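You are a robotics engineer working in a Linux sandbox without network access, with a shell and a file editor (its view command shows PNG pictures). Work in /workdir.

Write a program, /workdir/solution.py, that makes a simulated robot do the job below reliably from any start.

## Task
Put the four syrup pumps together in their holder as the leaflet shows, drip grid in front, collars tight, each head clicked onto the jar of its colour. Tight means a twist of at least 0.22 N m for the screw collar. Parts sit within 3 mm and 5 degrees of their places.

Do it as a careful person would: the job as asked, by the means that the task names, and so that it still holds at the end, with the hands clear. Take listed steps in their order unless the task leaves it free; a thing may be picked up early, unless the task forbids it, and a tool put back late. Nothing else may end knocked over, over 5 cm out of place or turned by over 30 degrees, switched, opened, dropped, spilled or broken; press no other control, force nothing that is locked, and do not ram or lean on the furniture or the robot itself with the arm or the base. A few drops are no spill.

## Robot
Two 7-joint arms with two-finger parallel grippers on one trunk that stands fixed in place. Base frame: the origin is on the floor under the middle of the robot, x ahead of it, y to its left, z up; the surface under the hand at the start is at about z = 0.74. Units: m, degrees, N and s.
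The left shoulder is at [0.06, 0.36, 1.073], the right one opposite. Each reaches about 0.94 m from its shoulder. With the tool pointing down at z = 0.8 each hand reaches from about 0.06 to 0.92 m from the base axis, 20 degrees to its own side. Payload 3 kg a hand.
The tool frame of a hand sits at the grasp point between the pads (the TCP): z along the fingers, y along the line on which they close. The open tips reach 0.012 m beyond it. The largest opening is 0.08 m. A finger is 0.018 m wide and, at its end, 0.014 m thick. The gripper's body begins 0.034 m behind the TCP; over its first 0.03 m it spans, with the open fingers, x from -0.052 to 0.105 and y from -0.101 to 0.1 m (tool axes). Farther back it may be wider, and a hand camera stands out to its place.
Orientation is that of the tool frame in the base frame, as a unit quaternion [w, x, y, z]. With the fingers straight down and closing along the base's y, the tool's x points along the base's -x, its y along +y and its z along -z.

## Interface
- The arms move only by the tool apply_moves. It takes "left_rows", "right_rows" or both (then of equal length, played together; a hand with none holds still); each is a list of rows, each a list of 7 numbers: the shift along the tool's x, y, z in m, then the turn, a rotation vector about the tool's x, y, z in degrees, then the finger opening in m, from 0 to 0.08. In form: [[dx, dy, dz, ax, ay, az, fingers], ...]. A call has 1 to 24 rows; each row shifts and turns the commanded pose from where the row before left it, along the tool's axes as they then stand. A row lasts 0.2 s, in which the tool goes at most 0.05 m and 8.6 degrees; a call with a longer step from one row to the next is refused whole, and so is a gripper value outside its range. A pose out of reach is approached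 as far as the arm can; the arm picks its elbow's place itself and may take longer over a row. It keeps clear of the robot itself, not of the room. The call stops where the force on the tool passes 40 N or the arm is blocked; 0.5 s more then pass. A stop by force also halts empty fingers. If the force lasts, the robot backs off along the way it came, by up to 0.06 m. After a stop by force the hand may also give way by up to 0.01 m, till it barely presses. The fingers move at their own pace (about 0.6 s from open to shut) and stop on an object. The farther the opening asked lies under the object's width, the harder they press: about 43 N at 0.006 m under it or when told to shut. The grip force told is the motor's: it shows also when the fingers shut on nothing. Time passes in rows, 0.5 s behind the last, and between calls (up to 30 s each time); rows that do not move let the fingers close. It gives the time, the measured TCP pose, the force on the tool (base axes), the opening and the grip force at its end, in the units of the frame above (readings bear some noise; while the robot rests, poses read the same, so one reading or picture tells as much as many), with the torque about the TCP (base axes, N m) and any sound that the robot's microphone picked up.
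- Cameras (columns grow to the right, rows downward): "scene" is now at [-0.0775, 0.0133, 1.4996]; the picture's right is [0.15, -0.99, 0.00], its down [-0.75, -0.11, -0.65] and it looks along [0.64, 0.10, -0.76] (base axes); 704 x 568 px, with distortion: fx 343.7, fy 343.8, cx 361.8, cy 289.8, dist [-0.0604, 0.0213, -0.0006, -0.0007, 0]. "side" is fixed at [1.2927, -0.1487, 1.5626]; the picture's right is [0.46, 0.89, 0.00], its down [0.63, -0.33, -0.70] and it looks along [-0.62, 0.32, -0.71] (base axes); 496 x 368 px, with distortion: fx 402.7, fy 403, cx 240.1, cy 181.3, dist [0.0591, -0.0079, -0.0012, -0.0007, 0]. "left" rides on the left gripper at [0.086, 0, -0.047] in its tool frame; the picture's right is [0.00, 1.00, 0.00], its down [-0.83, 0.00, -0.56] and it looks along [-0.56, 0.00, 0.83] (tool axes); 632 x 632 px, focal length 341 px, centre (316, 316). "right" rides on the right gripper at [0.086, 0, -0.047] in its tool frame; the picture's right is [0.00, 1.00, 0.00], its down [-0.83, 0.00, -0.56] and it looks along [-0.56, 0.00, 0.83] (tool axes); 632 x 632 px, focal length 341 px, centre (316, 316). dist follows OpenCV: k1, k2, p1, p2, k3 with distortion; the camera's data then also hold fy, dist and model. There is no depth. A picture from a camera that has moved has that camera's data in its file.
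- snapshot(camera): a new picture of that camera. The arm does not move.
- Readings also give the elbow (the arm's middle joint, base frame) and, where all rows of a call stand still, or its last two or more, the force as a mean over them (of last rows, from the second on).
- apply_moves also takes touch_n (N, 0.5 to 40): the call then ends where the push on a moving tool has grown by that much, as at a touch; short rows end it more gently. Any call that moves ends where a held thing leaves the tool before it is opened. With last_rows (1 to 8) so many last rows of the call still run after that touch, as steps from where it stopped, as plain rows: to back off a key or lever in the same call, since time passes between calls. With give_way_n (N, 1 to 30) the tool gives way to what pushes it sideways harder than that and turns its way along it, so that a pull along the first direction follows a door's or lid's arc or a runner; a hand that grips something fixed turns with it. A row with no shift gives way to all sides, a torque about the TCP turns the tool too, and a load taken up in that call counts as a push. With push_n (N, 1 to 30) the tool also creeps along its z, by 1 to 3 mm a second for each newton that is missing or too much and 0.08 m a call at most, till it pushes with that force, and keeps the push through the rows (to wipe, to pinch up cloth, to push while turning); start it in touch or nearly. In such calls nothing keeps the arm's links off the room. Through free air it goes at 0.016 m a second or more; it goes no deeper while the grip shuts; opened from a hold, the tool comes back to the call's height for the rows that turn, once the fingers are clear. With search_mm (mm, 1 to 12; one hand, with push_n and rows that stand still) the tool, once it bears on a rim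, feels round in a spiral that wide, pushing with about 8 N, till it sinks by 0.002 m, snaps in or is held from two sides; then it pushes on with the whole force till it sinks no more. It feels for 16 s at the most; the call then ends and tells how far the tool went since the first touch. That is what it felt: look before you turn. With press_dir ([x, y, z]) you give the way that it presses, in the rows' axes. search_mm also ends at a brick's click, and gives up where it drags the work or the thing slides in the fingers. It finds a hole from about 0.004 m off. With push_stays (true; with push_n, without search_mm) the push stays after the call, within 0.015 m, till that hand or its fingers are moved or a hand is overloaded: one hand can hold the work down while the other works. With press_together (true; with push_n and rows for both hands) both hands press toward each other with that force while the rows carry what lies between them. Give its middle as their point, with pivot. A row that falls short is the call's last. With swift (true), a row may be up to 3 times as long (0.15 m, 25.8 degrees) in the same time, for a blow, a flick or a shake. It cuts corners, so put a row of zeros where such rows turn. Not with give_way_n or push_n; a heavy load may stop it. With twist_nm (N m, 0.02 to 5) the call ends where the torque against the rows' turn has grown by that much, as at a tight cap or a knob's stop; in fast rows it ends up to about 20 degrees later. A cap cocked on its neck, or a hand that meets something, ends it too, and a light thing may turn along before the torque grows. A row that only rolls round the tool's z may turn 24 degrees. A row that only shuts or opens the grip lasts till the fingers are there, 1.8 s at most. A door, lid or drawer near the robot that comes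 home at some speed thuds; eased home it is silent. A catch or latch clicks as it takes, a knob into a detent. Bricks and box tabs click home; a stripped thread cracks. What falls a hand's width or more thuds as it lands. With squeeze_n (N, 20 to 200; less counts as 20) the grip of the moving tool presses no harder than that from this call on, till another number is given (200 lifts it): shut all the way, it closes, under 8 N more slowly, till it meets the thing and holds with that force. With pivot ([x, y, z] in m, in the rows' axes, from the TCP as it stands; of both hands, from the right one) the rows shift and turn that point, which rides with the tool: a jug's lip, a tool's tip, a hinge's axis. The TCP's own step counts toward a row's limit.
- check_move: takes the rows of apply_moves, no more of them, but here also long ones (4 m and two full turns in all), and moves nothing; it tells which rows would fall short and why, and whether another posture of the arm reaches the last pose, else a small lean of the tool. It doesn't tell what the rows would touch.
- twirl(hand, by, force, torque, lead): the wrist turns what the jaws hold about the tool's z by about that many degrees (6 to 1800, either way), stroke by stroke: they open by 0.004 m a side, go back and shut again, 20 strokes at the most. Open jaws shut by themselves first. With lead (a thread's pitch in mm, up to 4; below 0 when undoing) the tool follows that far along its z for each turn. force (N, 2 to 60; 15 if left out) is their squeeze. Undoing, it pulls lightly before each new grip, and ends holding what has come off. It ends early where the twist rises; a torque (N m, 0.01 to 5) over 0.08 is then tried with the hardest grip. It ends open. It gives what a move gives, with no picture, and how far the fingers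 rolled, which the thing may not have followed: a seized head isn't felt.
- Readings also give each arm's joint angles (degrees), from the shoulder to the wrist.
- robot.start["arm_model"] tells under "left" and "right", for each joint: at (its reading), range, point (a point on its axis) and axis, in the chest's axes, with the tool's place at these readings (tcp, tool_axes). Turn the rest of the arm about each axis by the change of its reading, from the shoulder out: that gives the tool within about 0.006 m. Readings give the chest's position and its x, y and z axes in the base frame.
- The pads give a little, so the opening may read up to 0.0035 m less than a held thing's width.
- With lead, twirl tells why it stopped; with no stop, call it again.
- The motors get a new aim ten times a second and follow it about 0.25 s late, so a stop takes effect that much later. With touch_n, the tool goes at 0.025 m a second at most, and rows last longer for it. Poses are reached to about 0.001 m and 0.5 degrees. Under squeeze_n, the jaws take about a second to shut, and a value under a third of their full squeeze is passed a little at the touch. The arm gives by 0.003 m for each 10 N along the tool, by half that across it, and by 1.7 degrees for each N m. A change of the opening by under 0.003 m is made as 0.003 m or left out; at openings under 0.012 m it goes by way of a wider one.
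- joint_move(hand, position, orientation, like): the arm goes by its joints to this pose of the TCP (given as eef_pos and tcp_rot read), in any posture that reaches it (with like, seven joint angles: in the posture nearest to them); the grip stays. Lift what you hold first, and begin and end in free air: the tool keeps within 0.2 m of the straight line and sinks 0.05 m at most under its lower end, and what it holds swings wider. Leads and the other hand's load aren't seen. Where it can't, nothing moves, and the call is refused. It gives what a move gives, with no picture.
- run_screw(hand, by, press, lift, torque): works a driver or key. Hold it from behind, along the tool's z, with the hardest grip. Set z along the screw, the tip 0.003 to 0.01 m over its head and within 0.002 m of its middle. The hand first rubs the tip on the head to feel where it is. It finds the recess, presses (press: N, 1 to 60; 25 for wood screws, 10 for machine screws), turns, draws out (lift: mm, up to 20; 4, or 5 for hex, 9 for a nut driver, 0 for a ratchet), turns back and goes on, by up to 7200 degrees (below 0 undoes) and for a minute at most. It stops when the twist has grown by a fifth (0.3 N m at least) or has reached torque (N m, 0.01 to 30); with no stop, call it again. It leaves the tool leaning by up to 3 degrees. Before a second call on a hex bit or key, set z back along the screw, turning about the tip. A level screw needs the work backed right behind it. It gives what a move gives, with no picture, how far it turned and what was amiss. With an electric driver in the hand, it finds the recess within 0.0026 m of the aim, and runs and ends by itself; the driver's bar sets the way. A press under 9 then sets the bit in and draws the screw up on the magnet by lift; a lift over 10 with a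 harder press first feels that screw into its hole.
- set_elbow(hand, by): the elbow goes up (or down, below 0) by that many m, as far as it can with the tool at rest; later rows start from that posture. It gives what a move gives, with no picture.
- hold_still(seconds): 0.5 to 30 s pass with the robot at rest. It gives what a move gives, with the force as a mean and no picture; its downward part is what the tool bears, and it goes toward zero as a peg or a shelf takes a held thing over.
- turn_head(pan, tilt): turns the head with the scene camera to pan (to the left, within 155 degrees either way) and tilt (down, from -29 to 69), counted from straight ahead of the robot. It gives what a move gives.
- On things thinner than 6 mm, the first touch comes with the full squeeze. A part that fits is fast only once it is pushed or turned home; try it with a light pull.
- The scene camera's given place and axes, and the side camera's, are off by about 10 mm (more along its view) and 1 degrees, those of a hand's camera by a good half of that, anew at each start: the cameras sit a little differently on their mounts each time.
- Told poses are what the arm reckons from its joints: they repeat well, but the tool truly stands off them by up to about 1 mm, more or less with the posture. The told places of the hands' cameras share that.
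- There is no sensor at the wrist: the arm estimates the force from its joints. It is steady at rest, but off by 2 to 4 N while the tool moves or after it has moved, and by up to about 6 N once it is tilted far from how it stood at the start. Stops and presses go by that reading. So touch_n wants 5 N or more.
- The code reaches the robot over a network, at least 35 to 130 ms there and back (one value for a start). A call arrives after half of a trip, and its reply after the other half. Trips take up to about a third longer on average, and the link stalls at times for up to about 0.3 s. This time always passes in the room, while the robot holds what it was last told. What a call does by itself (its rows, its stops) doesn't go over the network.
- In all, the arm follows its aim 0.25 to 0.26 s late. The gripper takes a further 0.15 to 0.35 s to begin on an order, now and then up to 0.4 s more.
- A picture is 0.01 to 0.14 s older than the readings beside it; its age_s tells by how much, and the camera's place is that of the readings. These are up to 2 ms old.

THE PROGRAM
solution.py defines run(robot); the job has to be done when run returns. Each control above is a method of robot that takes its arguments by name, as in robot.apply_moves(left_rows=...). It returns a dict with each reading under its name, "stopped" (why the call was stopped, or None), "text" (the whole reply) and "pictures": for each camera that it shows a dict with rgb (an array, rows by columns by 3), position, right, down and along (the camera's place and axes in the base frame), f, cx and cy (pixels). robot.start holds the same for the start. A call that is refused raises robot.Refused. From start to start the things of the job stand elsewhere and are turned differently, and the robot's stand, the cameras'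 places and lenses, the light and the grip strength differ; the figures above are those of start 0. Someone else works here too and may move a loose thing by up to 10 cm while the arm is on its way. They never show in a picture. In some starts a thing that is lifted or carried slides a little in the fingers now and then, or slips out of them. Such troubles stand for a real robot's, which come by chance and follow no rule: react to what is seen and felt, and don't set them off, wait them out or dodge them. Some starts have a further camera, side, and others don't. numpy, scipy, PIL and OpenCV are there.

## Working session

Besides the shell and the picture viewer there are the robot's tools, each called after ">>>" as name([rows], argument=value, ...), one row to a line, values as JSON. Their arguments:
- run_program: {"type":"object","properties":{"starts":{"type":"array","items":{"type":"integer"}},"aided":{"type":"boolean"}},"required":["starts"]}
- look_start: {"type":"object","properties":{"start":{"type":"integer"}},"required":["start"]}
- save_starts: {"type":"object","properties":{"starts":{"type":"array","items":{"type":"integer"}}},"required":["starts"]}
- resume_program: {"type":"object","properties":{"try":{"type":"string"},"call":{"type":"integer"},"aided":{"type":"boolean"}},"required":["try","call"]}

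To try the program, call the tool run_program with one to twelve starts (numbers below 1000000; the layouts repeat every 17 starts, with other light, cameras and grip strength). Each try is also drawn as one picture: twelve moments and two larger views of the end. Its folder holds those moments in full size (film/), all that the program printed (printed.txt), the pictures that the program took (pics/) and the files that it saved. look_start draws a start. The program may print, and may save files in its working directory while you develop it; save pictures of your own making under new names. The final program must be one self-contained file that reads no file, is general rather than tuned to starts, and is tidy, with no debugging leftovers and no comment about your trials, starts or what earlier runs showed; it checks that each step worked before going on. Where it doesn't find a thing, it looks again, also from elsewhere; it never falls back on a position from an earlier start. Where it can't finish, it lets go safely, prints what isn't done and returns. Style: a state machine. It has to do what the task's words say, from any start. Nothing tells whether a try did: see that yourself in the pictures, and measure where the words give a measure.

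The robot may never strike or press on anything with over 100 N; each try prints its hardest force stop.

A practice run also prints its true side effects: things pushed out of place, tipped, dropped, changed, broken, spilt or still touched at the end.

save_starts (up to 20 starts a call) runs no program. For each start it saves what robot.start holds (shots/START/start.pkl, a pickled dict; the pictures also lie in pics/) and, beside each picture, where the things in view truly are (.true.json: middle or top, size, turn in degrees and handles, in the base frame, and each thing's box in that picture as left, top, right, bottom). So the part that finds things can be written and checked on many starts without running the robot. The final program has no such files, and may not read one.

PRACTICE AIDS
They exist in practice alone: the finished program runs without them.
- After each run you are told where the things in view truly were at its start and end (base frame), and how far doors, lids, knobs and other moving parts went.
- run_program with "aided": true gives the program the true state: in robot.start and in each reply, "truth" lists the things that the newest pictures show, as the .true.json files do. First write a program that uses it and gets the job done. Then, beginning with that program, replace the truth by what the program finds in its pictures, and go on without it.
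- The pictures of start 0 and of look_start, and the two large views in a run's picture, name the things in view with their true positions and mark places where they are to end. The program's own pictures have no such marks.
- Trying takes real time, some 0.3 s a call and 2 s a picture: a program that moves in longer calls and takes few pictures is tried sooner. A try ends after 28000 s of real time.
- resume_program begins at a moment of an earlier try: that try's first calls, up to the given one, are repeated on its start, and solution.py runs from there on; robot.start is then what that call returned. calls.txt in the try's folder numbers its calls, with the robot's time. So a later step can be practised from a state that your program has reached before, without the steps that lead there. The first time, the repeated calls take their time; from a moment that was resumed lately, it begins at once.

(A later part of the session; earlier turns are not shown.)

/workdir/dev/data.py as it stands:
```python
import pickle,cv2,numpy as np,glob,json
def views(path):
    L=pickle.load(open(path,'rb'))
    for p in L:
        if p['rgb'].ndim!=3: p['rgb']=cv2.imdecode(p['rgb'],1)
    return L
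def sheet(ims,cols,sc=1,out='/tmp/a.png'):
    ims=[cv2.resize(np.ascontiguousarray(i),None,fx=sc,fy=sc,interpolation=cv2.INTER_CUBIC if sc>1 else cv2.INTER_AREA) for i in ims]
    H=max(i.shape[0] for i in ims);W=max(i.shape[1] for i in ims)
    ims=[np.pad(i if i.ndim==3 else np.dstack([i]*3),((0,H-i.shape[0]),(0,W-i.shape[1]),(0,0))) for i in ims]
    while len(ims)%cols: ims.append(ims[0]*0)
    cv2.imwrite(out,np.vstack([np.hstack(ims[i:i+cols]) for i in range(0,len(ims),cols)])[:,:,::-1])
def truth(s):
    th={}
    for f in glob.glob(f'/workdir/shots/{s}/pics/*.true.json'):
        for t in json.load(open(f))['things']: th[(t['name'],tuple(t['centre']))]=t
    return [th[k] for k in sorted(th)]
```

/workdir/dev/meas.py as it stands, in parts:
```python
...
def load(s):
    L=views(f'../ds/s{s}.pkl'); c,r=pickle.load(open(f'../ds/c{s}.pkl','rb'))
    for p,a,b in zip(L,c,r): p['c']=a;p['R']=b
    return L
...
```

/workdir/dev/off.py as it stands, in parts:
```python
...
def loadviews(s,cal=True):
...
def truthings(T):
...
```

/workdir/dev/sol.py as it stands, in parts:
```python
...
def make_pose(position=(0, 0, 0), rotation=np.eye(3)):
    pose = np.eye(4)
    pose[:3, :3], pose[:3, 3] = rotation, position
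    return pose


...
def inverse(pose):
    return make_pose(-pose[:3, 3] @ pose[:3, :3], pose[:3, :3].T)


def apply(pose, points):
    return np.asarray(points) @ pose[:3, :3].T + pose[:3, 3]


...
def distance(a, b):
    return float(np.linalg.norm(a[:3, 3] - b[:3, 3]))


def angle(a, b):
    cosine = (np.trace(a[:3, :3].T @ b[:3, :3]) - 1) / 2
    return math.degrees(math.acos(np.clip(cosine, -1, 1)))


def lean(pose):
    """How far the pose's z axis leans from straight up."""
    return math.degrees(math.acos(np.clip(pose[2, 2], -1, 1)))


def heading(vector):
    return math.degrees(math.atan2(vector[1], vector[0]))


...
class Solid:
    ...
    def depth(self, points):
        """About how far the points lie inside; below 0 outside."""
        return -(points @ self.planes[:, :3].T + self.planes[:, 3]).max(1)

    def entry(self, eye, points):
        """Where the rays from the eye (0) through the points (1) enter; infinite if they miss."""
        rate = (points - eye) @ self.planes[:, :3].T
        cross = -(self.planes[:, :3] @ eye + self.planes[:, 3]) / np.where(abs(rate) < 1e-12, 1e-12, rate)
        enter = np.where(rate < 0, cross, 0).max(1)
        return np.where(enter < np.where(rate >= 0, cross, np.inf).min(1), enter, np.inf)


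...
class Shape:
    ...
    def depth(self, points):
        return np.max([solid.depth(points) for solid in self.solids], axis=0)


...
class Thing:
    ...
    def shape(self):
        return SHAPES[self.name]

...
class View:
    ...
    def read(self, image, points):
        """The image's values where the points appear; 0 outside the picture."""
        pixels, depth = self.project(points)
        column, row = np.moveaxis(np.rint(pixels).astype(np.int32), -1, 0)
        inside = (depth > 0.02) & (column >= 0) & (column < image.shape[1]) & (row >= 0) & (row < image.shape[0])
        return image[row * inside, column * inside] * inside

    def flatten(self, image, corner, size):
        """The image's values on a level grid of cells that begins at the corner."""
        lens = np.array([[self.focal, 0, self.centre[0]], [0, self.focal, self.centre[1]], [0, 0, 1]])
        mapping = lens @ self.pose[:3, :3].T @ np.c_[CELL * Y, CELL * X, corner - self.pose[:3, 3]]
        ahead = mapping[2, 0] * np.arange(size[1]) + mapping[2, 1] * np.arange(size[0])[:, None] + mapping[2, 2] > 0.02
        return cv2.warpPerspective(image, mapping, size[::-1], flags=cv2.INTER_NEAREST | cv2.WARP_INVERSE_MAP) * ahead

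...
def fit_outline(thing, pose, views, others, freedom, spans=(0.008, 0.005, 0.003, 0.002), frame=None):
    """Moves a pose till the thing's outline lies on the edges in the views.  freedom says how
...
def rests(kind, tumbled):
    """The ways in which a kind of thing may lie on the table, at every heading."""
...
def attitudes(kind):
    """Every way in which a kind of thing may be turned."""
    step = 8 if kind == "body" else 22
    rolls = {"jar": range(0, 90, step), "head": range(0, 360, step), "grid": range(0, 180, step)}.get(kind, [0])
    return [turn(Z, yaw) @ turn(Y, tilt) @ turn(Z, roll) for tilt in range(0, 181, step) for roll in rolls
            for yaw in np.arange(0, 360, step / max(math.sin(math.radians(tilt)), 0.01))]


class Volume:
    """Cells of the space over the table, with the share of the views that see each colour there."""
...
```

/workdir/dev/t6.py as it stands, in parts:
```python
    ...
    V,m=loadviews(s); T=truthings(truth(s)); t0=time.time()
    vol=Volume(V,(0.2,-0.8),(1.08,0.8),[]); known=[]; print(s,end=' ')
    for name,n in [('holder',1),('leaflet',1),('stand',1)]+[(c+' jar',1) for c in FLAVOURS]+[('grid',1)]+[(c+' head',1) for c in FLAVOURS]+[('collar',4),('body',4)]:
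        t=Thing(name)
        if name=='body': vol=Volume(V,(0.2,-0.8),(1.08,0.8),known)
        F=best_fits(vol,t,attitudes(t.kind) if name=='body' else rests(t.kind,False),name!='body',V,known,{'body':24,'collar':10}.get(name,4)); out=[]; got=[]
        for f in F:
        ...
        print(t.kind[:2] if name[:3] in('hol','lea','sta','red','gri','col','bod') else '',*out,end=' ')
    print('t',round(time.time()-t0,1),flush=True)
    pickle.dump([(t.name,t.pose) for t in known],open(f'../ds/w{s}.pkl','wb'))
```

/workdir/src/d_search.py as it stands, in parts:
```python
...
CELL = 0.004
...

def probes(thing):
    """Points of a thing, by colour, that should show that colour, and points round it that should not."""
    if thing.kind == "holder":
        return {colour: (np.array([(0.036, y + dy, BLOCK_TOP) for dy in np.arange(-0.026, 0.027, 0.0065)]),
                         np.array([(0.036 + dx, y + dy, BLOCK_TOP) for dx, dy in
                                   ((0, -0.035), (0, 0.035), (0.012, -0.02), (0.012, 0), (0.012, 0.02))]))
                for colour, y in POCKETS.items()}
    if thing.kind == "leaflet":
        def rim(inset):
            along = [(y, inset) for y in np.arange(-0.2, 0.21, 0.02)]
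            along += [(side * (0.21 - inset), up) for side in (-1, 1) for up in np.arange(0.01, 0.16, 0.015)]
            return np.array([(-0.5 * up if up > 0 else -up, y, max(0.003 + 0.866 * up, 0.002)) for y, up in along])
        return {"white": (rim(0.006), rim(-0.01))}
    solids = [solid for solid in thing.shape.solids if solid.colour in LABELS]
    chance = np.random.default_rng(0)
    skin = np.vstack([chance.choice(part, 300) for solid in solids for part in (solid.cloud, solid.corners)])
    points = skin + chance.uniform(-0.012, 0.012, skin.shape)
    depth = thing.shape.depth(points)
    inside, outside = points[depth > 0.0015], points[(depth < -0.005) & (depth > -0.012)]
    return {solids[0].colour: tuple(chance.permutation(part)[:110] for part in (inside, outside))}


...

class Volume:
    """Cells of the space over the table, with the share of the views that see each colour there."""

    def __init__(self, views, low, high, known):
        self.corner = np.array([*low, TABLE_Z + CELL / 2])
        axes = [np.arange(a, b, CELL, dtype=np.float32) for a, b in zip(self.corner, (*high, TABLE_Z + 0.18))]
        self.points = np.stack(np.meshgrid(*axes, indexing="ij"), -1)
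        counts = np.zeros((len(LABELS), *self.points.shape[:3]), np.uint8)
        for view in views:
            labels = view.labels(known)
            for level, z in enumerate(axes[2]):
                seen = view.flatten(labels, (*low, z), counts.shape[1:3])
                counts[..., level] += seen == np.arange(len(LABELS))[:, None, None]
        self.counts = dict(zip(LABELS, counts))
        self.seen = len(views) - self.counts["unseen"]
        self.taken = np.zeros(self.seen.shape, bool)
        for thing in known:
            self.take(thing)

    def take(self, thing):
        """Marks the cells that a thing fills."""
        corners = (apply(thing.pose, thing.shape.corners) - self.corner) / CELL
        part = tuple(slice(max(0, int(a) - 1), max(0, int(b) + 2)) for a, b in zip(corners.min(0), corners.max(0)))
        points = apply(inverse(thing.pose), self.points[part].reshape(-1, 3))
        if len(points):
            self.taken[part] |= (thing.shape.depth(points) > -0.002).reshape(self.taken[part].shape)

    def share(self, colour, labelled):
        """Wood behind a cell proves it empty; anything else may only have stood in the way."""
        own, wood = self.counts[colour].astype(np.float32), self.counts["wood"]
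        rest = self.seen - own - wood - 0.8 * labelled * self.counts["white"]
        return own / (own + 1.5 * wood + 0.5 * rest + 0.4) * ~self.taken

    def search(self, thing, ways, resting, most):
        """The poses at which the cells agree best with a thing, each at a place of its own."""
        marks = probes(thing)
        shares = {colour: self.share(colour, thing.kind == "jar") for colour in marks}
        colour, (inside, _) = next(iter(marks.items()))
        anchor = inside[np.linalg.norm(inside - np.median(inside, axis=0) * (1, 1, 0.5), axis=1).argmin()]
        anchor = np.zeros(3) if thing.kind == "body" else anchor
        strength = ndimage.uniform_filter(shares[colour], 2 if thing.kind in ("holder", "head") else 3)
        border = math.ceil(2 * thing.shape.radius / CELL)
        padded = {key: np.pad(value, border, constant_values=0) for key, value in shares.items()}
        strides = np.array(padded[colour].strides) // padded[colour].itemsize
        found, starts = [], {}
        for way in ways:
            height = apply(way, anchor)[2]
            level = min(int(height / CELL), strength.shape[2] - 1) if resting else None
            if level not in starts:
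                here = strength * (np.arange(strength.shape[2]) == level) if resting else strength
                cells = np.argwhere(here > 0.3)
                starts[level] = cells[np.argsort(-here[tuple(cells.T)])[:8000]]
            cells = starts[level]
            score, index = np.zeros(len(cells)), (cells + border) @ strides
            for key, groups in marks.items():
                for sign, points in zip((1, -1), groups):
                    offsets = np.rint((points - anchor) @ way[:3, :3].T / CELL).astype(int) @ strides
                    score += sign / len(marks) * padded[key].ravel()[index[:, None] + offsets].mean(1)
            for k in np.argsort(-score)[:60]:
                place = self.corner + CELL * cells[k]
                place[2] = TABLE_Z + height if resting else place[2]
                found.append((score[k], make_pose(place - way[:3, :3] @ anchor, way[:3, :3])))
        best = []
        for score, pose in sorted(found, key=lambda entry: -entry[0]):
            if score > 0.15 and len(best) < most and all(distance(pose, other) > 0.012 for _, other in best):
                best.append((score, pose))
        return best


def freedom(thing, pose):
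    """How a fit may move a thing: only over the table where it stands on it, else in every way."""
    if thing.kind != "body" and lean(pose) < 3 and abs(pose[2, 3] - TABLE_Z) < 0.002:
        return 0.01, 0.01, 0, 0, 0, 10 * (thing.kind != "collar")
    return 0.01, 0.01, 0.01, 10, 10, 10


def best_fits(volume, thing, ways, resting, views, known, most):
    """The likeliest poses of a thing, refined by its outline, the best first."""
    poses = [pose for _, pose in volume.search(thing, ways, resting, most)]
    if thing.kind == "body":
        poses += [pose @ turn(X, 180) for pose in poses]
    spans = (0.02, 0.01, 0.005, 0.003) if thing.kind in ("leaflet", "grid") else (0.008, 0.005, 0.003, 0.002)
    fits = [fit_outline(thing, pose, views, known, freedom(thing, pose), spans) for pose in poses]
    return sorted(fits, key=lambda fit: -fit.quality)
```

View /tmp/a.png

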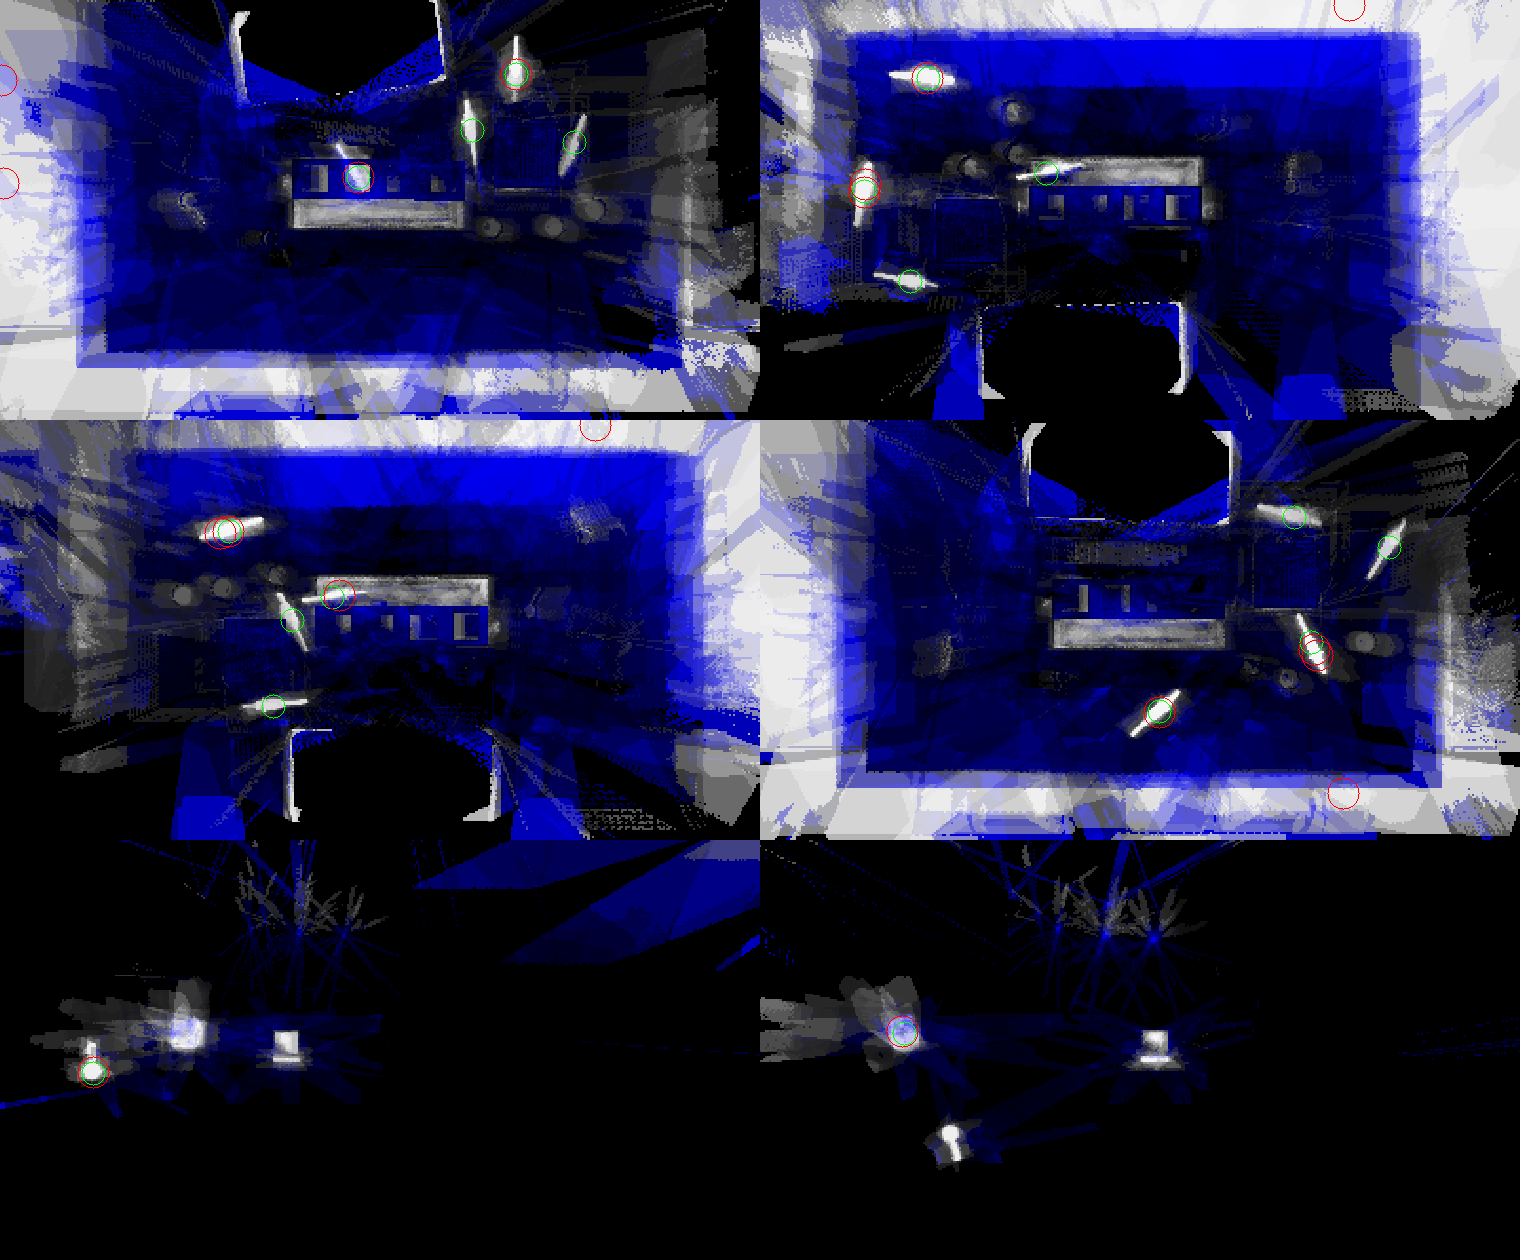

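```bash
cd /workdir/src; python3 - <<'EOF'
s=open('d_search.py').read()
i=s.index('class Volume:'); j=s.index('def freedom(')
s=s[:i]+'''class Volume:
    """Cells of the space over the table, with the number of views that see each colour there."""

    def __init__(self, views, low, high, known):
        self.corner = np.array([*low, TABLE_Z + CELL / 2])
        self.size = tuple(np.ceil((np.array([*high, TABLE_Z + 0.18]) - self.corner) / CELL).astype(int))
        counts = np.zeros((len(LABELS), *self.size), np.uint8)
        for view in views:
            labels = view.labels(known)
            for level in range(self.size[2]):
                seen = view.flatten(labels, self.corner + level * CELL * Z, self.size[:2])
                counts[..., level] += seen == np.arange(len(LABELS))[:, None, None]
        self.counts = dict(zip(LABELS, counts))
        self.seen = len(views) - self.counts["unseen"]
        self.taken = np.zeros(self.size, bool)
        for thing in known:
            self.take(thing)

    def take(self, thing):
        """Marks the cells that a thing fills."""
        corners = (apply(thing.pose, thing.shape.corners) - self.corner) / CELL
        low, high = (np.clip(end, 0, self.size).astype(int) for end in (corners.min(0) - 1, corners.max(0) + 2))
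        cells = np.indices(high - low).reshape(3, -1).T + low
        inside = thing.shape.depth(apply(inverse(thing.pose), self.corner + CELL * cells)) > -0.002
        self.taken[tuple(cells[inside].T)] = True

    def table_outline(self):
        """The edge of the largest stretch of wood, as a polygon."""
        wood = ndimage.binary_opening(self.counts["wood"][..., 0] > 0.6 * self.seen[..., 0], iterations=4)
        stretches = ndimage.label(wood)[0]
        cells = np.argwhere(stretches == np.bincount(stretches[wood], minlength=1).argmax())
        return cv2.convexHull((self.corner[:2] + CELL * cells).astype(np.float32))

    def keep_within(self, polygon):
        inside = np.zeros(self.size[:2], np.uint8)
        cv2.fillConvexPoly(inside, np.rint((polygon - self.corner[:2]) / CELL).astype(np.int32)[..., ::-1].copy(), 1)
        self.taken[inside == 0] = True

    def share(self, colour, labelled):
        """Wood behind a cell proves it empty; anything else may only have stood in the way."""
        own, wood = self.counts[colour].astype(np.float32), self.counts["wood"]
        rest = self.seen - own - wood - np.float32(0.8 * labelled) * self.counts["white"]
        return (255 * own / (own + np.float32(1.5) * wood + 0.5 * rest + 0.4) * ~self.taken).astype(np.uint8)

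    def search(self, thing, ways, resting, most):
        """The different poses at which the cells agree best with a thing."""
        marks = probes(thing)
        shares = {colour: self.share(colour, thing.kind == "jar") for colour in marks}
        colour, (inside, _) = next(iter(marks.items()))
        anchor = np.array(ANCHORS[thing.kind])
        strength = ndimage.uniform_filter(shares[colour], 2 if thing.kind in ("holder", "leaflet") else 3)
        groups = [(key, sign, np.rint((points - anchor) @ np.array(ways)[:, :3, :3].transpose(0, 2, 1) / CELL).astype(int))
                  for key in marks for sign, points in zip((1, -1), marks[key])]
        border = np.max([abs(offsets).max((0, 1)) for _, _, offsets in groups], axis=0)
        padded = {key: np.pad(share, np.c_[border, border]) for key, share in shares.items()}
        strides, starts, found = np.array(padded[colour].strides), {}, []
        for number, way in enumerate(ways):
            height = apply(way, anchor)[2]
            level = int(height / CELL) if resting else None
            if level not in starts:
                here = strength * (np.arange(self.size[2]) == level) if resting else strength
                cells = np.argwhere(here > 70)
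                starts[level] = cells[np.argsort(here[tuple(cells.T)])[-6000:]]
            cells = starts[level]
            index = (cells + border) @ strides
            score = sum(sign * padded[key].ravel()[index[:, None] + offsets[number] @ strides].mean(1)
                        for key, sign, offsets in groups) / (255 * len(marks))
            for k in np.argsort(-score)[:40]:
                place = self.corner + CELL * cells[k]
                place[2] = TABLE_Z + height if resting else place[2]
                found.append((score[k], make_pose(place - way[:3, :3] @ anchor, way[:3, :3])))
        best = []
        for score, pose in sorted(found, key=lambda entry: -entry[0])[:4000]:
            if score > 0.15 and len(best) < most and not any(alike(thing, pose, other) for other in best):
                best.append(pose)
        return best


def alike(thing, a, b):
    """Whether a fit would lead from both poses to the same place."""
    if thing.kind in ("body", "collar"):
        return distance(a, b) < 0.016 and abs(a[:3, 2] @ b[:3, 2]) > 0.8
    return distance(a, b) < 0.009 and angle(a, b) < 15


'''+s[j:]
s=s.replace("poses = [pose for _, pose in volume.search(thing, ways, resting, most)]","poses = volume.search(thing, ways, resting, most)")
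s=s.replace('''

def probes(thing):''','''ANCHORS = {"holder": (0.036, POCKETS["red"], BLOCK_TOP), "leaflet": (-0.003, 0, 0.008), "stand": (0, 0, 0.09),
           "grid": (0, 0, 0.01), "jar": (0, 0, 0.074), "body": (0, 0, 0), "collar": (0, 0, 0.01),
           "head": (0, 0, 0.014)}  # a point of each kind that is sure to show its colour


def probes(thing):''')
s=s.replace("colour, (inside, _) = next(iter(marks.items()))\n        anchor = np.array(ANCHORS[thing.kind])","colour, anchor = next(iter(marks)), np.array(ANCHORS[thing.kind])")
open('d_search.py','w').write(s)
EOF
cd ../dev; sed -i "s/known=\[\]; print/known=[]; tab=vol.table_outline(); vol.keep_within(tab); print/; s/if name=='body': vol=Volume(V,(0.2,-0.8),(1.08,0.8),known)/if name=='body': vol=Volume(V,(0.2,-0.8),(1.08,0.8),known); vol.keep_within(tab)/; s/{'body':24,'collar':10}.get(name,4)/{'body':16,'collar':10}.get(name,5)/; s/print('t',round/print(tab[:,0].min(0).round(2),tab[:,0].max(0).round(2),'t',round/" t6.py;  echo "pickle.dump(tab,open(f'../ds/tab{s}.pkl','wb'))" | sed 's/^/    /' >> t6.py; python3 -c "import off"; (python3 t6.py 0 1 2 3 4 5 6 7 > /tmp/o1 2>&1 & sleep 3; python3 t6.py 8 9 10 11 12 13 14 15 16 > /tmp/o2 2>&1; wait); cat /tmp/o1 /tmp/o2
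```

```text
0 ho 87 le 80 st 97 ja 77  82  55  62 gr 72 he 92  85  90  77 co 97 94 89 85 bo 86 82 78 75 31 [ 0.2 -0.8] [1.08 0.8 ] t 20.4
1 ho 85 le 94 st 90 ja 61  70  69  64 gr 77 he 96  87  93  90 co 90 88 86 80 bo 88 85 27! 23! 23 [ 0.29 -0.69] [1.08 0.65] t 19.0
2 ho 93 le 95 st 91 ja 74  69  76  60 gr 83 he 96  87  92  85 co 97 94 88 83 bo 85 82 82 36! 22 [ 0.2 -0.8] [1.08 0.7 ] t 19.5
3 ho 85 le 93 st 90 ja 72  73  33!  64 gr 80 he 96  87  87  94 co 93 89 89 88 bo 89 86 85 29! 26 [ 0.25 -0.66] [1.08 0.7 ] t 20.0
4 ho 92 le 89 st 84 ja 79  73  77  74 gr 78 he 95  93  89  86 co 96 88 87 85 bo 88 84 53! 40! 33 [ 0.24 -0.72] [1.08 0.6 ] t 18.3
5 ho 86 le 95 st 92 ja 80  65  56  58 gr 80 he 92  81  94  19 co 95 88 84 77 bo 90 87 60! 32! 31 [ 0.24 -0.8 ] [1.08 0.8 ] t 18.9
6 ho 88 le 95 st 91 ja 74  72  61  66 gr 87 he 95  84  94  86 co 98 91 88 87 bo 91 87 83 52! 45 [ 0.25 -0.63] [1.08 0.74] t 19.1
7 ho 86 le 93 st 90 ja 77  80  62  69 gr 80 he 93  87  86  90 co 89 89 87 86 bo 88 88 83 31! 25 [ 0.24 -0.68] [1.08 0.7 ] t 19.7
8 ho 88 le 95 st 91 ja 81  77  66  69 gr 89 he 94  84  91  84 co 87 83 81 78 bo 90 74 39! 35! 34 [ 0.22 -0.6 ] [1.04 0.78] t 18.6
9 ho 75 le 93 st 91 ja 76  75  47  64 gr 75 he 88  85  87  90 co 97 89 89 71 bo 90 84 75 38! 29 [ 0.24 -0.57] [1.08 0.8 ] t 19.0
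10 ho 87 le 76 st 87 ja 72  78  69  71 gr 79 he 91  77  88  89 co 87 86 81 81 bo 92 87 76 38! 34 [ 0.25 -0.58] [1.08 0.8 ] t 19.9
11 ho 84 le 95 st 91 ja 70  68  67  74 gr 88 he 96  94  92  91 co 91 88 83 83 bo 90 90 87 80 28 [ 0.25 -0.61] [1.08 0.69] t 19.7
12 ho 91 le 95 st 92 ja 67  65  66  59 gr 79 he 95  45!  86  84 co 92 92 90 85 bo 83 83 78 76 38 [ 0.25 -0.58] [1.08 0.8 ] t 18.1
13 ho 91 le 97 st 83 ja 81  78  76  70 gr 80 he 97  87  94  93 co 92 89 87 87 bo 93 82 79 34! 32 [ 0.3 -0.7] [1.08 0.65] t 18.4
14 ho 85 le 95 st 89 ja 80  78  76  73 gr 76 he 92  75  90  87 co 93 89 87 85 bo 83 51! 27! 26! [ 0.22 -0.7 ] [1.06 0.74] t 18.9
15 ho 91 le 91 st 91 ja 65  66  70  62 gr 77 he 93  89  91  89 co 91 88 86 80 bo 85 83 28! 26! 22 [ 0.3  -0.66] [1.08 0.64] t 18.3
16 ho 86 le 93 st 89 ja 79  62  67  74 gr 72 he 97  86  94  96 co 96 90 89 83 bo 87 87 84 82 38 [ 0.25 -0.71] [1.08 0.6 ] t 18.8
```

```bash
cd /workdir/dev; ls ../src; cat > t8.py <<'EOF'
from off import *
np.set_printoptions(precision=3,suppress=True,linewidth=170)
for s,name in ((1,'body'),(15,'body'),(12,'yellow head'),(3,'green jar')):
    V,m=loadviews(s); K=[Thing(n,p) for n,p in pickle.load(open(f'../ds/w{s}.pkl','rb')) if n!=name and n!='body']
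    vol=Volume(V,(0.2,-0.8),(1.08,0.8),K); vol.keep_within(pickle.load(open(f'../ds/tab{s}.pkl','rb'))); t=Thing(name)
    T=[u for u in truthings(truth(s)) if u.name==name]
    print(s,name,'truth',[(u.pose[:3,3],round(heading(u.pose[:3,2 if name=='body' else 0])),round(fit_outline(t,u.pose,V,K,freedom(t,u.pose)).quality,2)) for u in T])
    for p in vol.search(t,attitudes('body') if name=='body' else rests(t.kind,False),name!='body',12 if name=='body' else 4):
        f=fit_outline(t,p,V,K,freedom(t,p)); print('  ',p[:3,3],round(heading(p[:3,2 if name=='body' else 0])),round(lean(p)),round(f.quality,2),f.count,f.pose[:3,3])
EOF
python3 t8.py
```

```text
a_geometry.py
b_vision.py
c_calib.py
d_search.py
1 body truth [(array([0.711, 0.046, 0.777]), -149, 0.89), (array([ 0.784, -0.409,  0.753]), -12, 0.32), (array([ 0.81 , -0.194,  0.753]), 9, 0.85), (array([ 0.928, -0.287,  0.753]), -180, 0.88)]
   [ 0.812 -0.192  0.754] -170 104 0.44 2016 [ 0.819 -0.192  0.755]
   [ 0.928 -0.288  0.754] -5 104 0.47 1339 [ 0.915 -0.287  0.755]
   [ 0.948 -0.288  0.75 ] 176 88 0.55 1509 [ 0.939 -0.288  0.751]
   [ 0.828 -0.192  0.754] 16 80 0.46 1952 [ 0.818 -0.193  0.755]
   [ 0.796 -0.196  0.75 ] 8 88 0.5 1809 [ 0.799 -0.195  0.753]
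   [ 0.312 -0.072  0.914] -119 96 0.19 429 [ 0.313 -0.072  0.916]
   [ 0.312 -0.056  0.914] -111 96 0.18 456 [ 0.312 -0.056  0.913]
   [0.32  0.3   0.914] 64 96 0.18 452 [0.319 0.3   0.915]
   [0.332 0.636 0.786] -161 40 0.19 494 [0.327 0.641 0.785]
   [ 0.316 -0.016  0.898] 32 48 0.14 401 [ 0.313 -0.015  0.898]
   [ 0.844 -0.188  0.758] 177 96 0.27 2082 [ 0.841 -0.189  0.757]
   [ 0.932 -0.292  0.75 ] 24 80 0.29 1407 [ 0.924 -0.288  0.754]
15 body truth [(array([ 0.47 , -0.041,  0.753]), -46, 0.85), (array([ 0.616, -0.361,  0.754]), 24, 0.44), (array([ 0.815, -0.524,  0.757]), -32, 0.96), (array([ 0.88 , -0.326,  0.753]), -107, 0.86)]
   [ 0.592 -0.372  0.754] 24 96 0.45 1958 [ 0.591 -0.373  0.756]
   [ 0.476 -0.048  0.754] 129 96 0.41 1860 [ 0.477 -0.05   0.757]
   [ 0.464 -0.036  0.754] -43 80 0.86 1765 [ 0.469 -0.041  0.755]
   [ 0.608 -0.364  0.754] 24 96 0.44 2011 [ 0.605 -0.366  0.754]
   [ 0.452 -0.024  0.75 ] -48 88 0.42 1716 [ 0.455 -0.027  0.751]
   [ 0.576 -0.376  0.758] -150 72 0.21 1940 [ 0.579 -0.376  0.761]
   [ 0.488 -0.064  0.758] -40 72 0.23 1847 [ 0.486 -0.059  0.754]
   [ 0.624 -0.36   0.75 ] -152 88 0.44 1918 [ 0.621 -0.36   0.75 ]
   [ 0.476 -0.044  0.762] 152 128 0.29 1691 [ 0.474 -0.046  0.756]
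   [ 0.588 -0.372  0.762] -148 120 0.28 1934 [ 0.593 -0.372  0.754]
   [ 0.32  -0.324  0.914] 64 96 0.2 453 [ 0.318 -0.326  0.913]
12 yellow head truth [(array([0.593, 0.604, 0.74 ]), 0, 0.84)]
   [0.596 0.6   0.74 ] -80 0 0.46 711 [0.594 0.602 0.74 ]
   [0.596 0.6   0.74 ] -100 0 0.46 722 [0.594 0.602 0.74 ]
   [0.596 0.6   0.74 ] -160 0 0.42 770 [0.594 0.602 0.74 ]
   [0.596 0.6   0.74 ] -120 0 0.43 791 [0.594 0.602 0.74 ]
3 green jar truth [(array([0.784, 0.471, 0.74 ]), -104, 0.65)]
   [0.792 0.48  0.74 ] 20 0 0.27 1101 [0.787 0.479 0.74 ]
   [0.796 0.476 0.74 ] 60 0 0.31 1145 [0.789 0.473 0.74 ]
   [0.796 0.48  0.74 ] 0 0 0.37 1131 [0.787 0.473 0.74 ]
   [0.788 0.484 0.74 ] 80 0 0.23 1134 [0.787 0.483 0.74 ]
```

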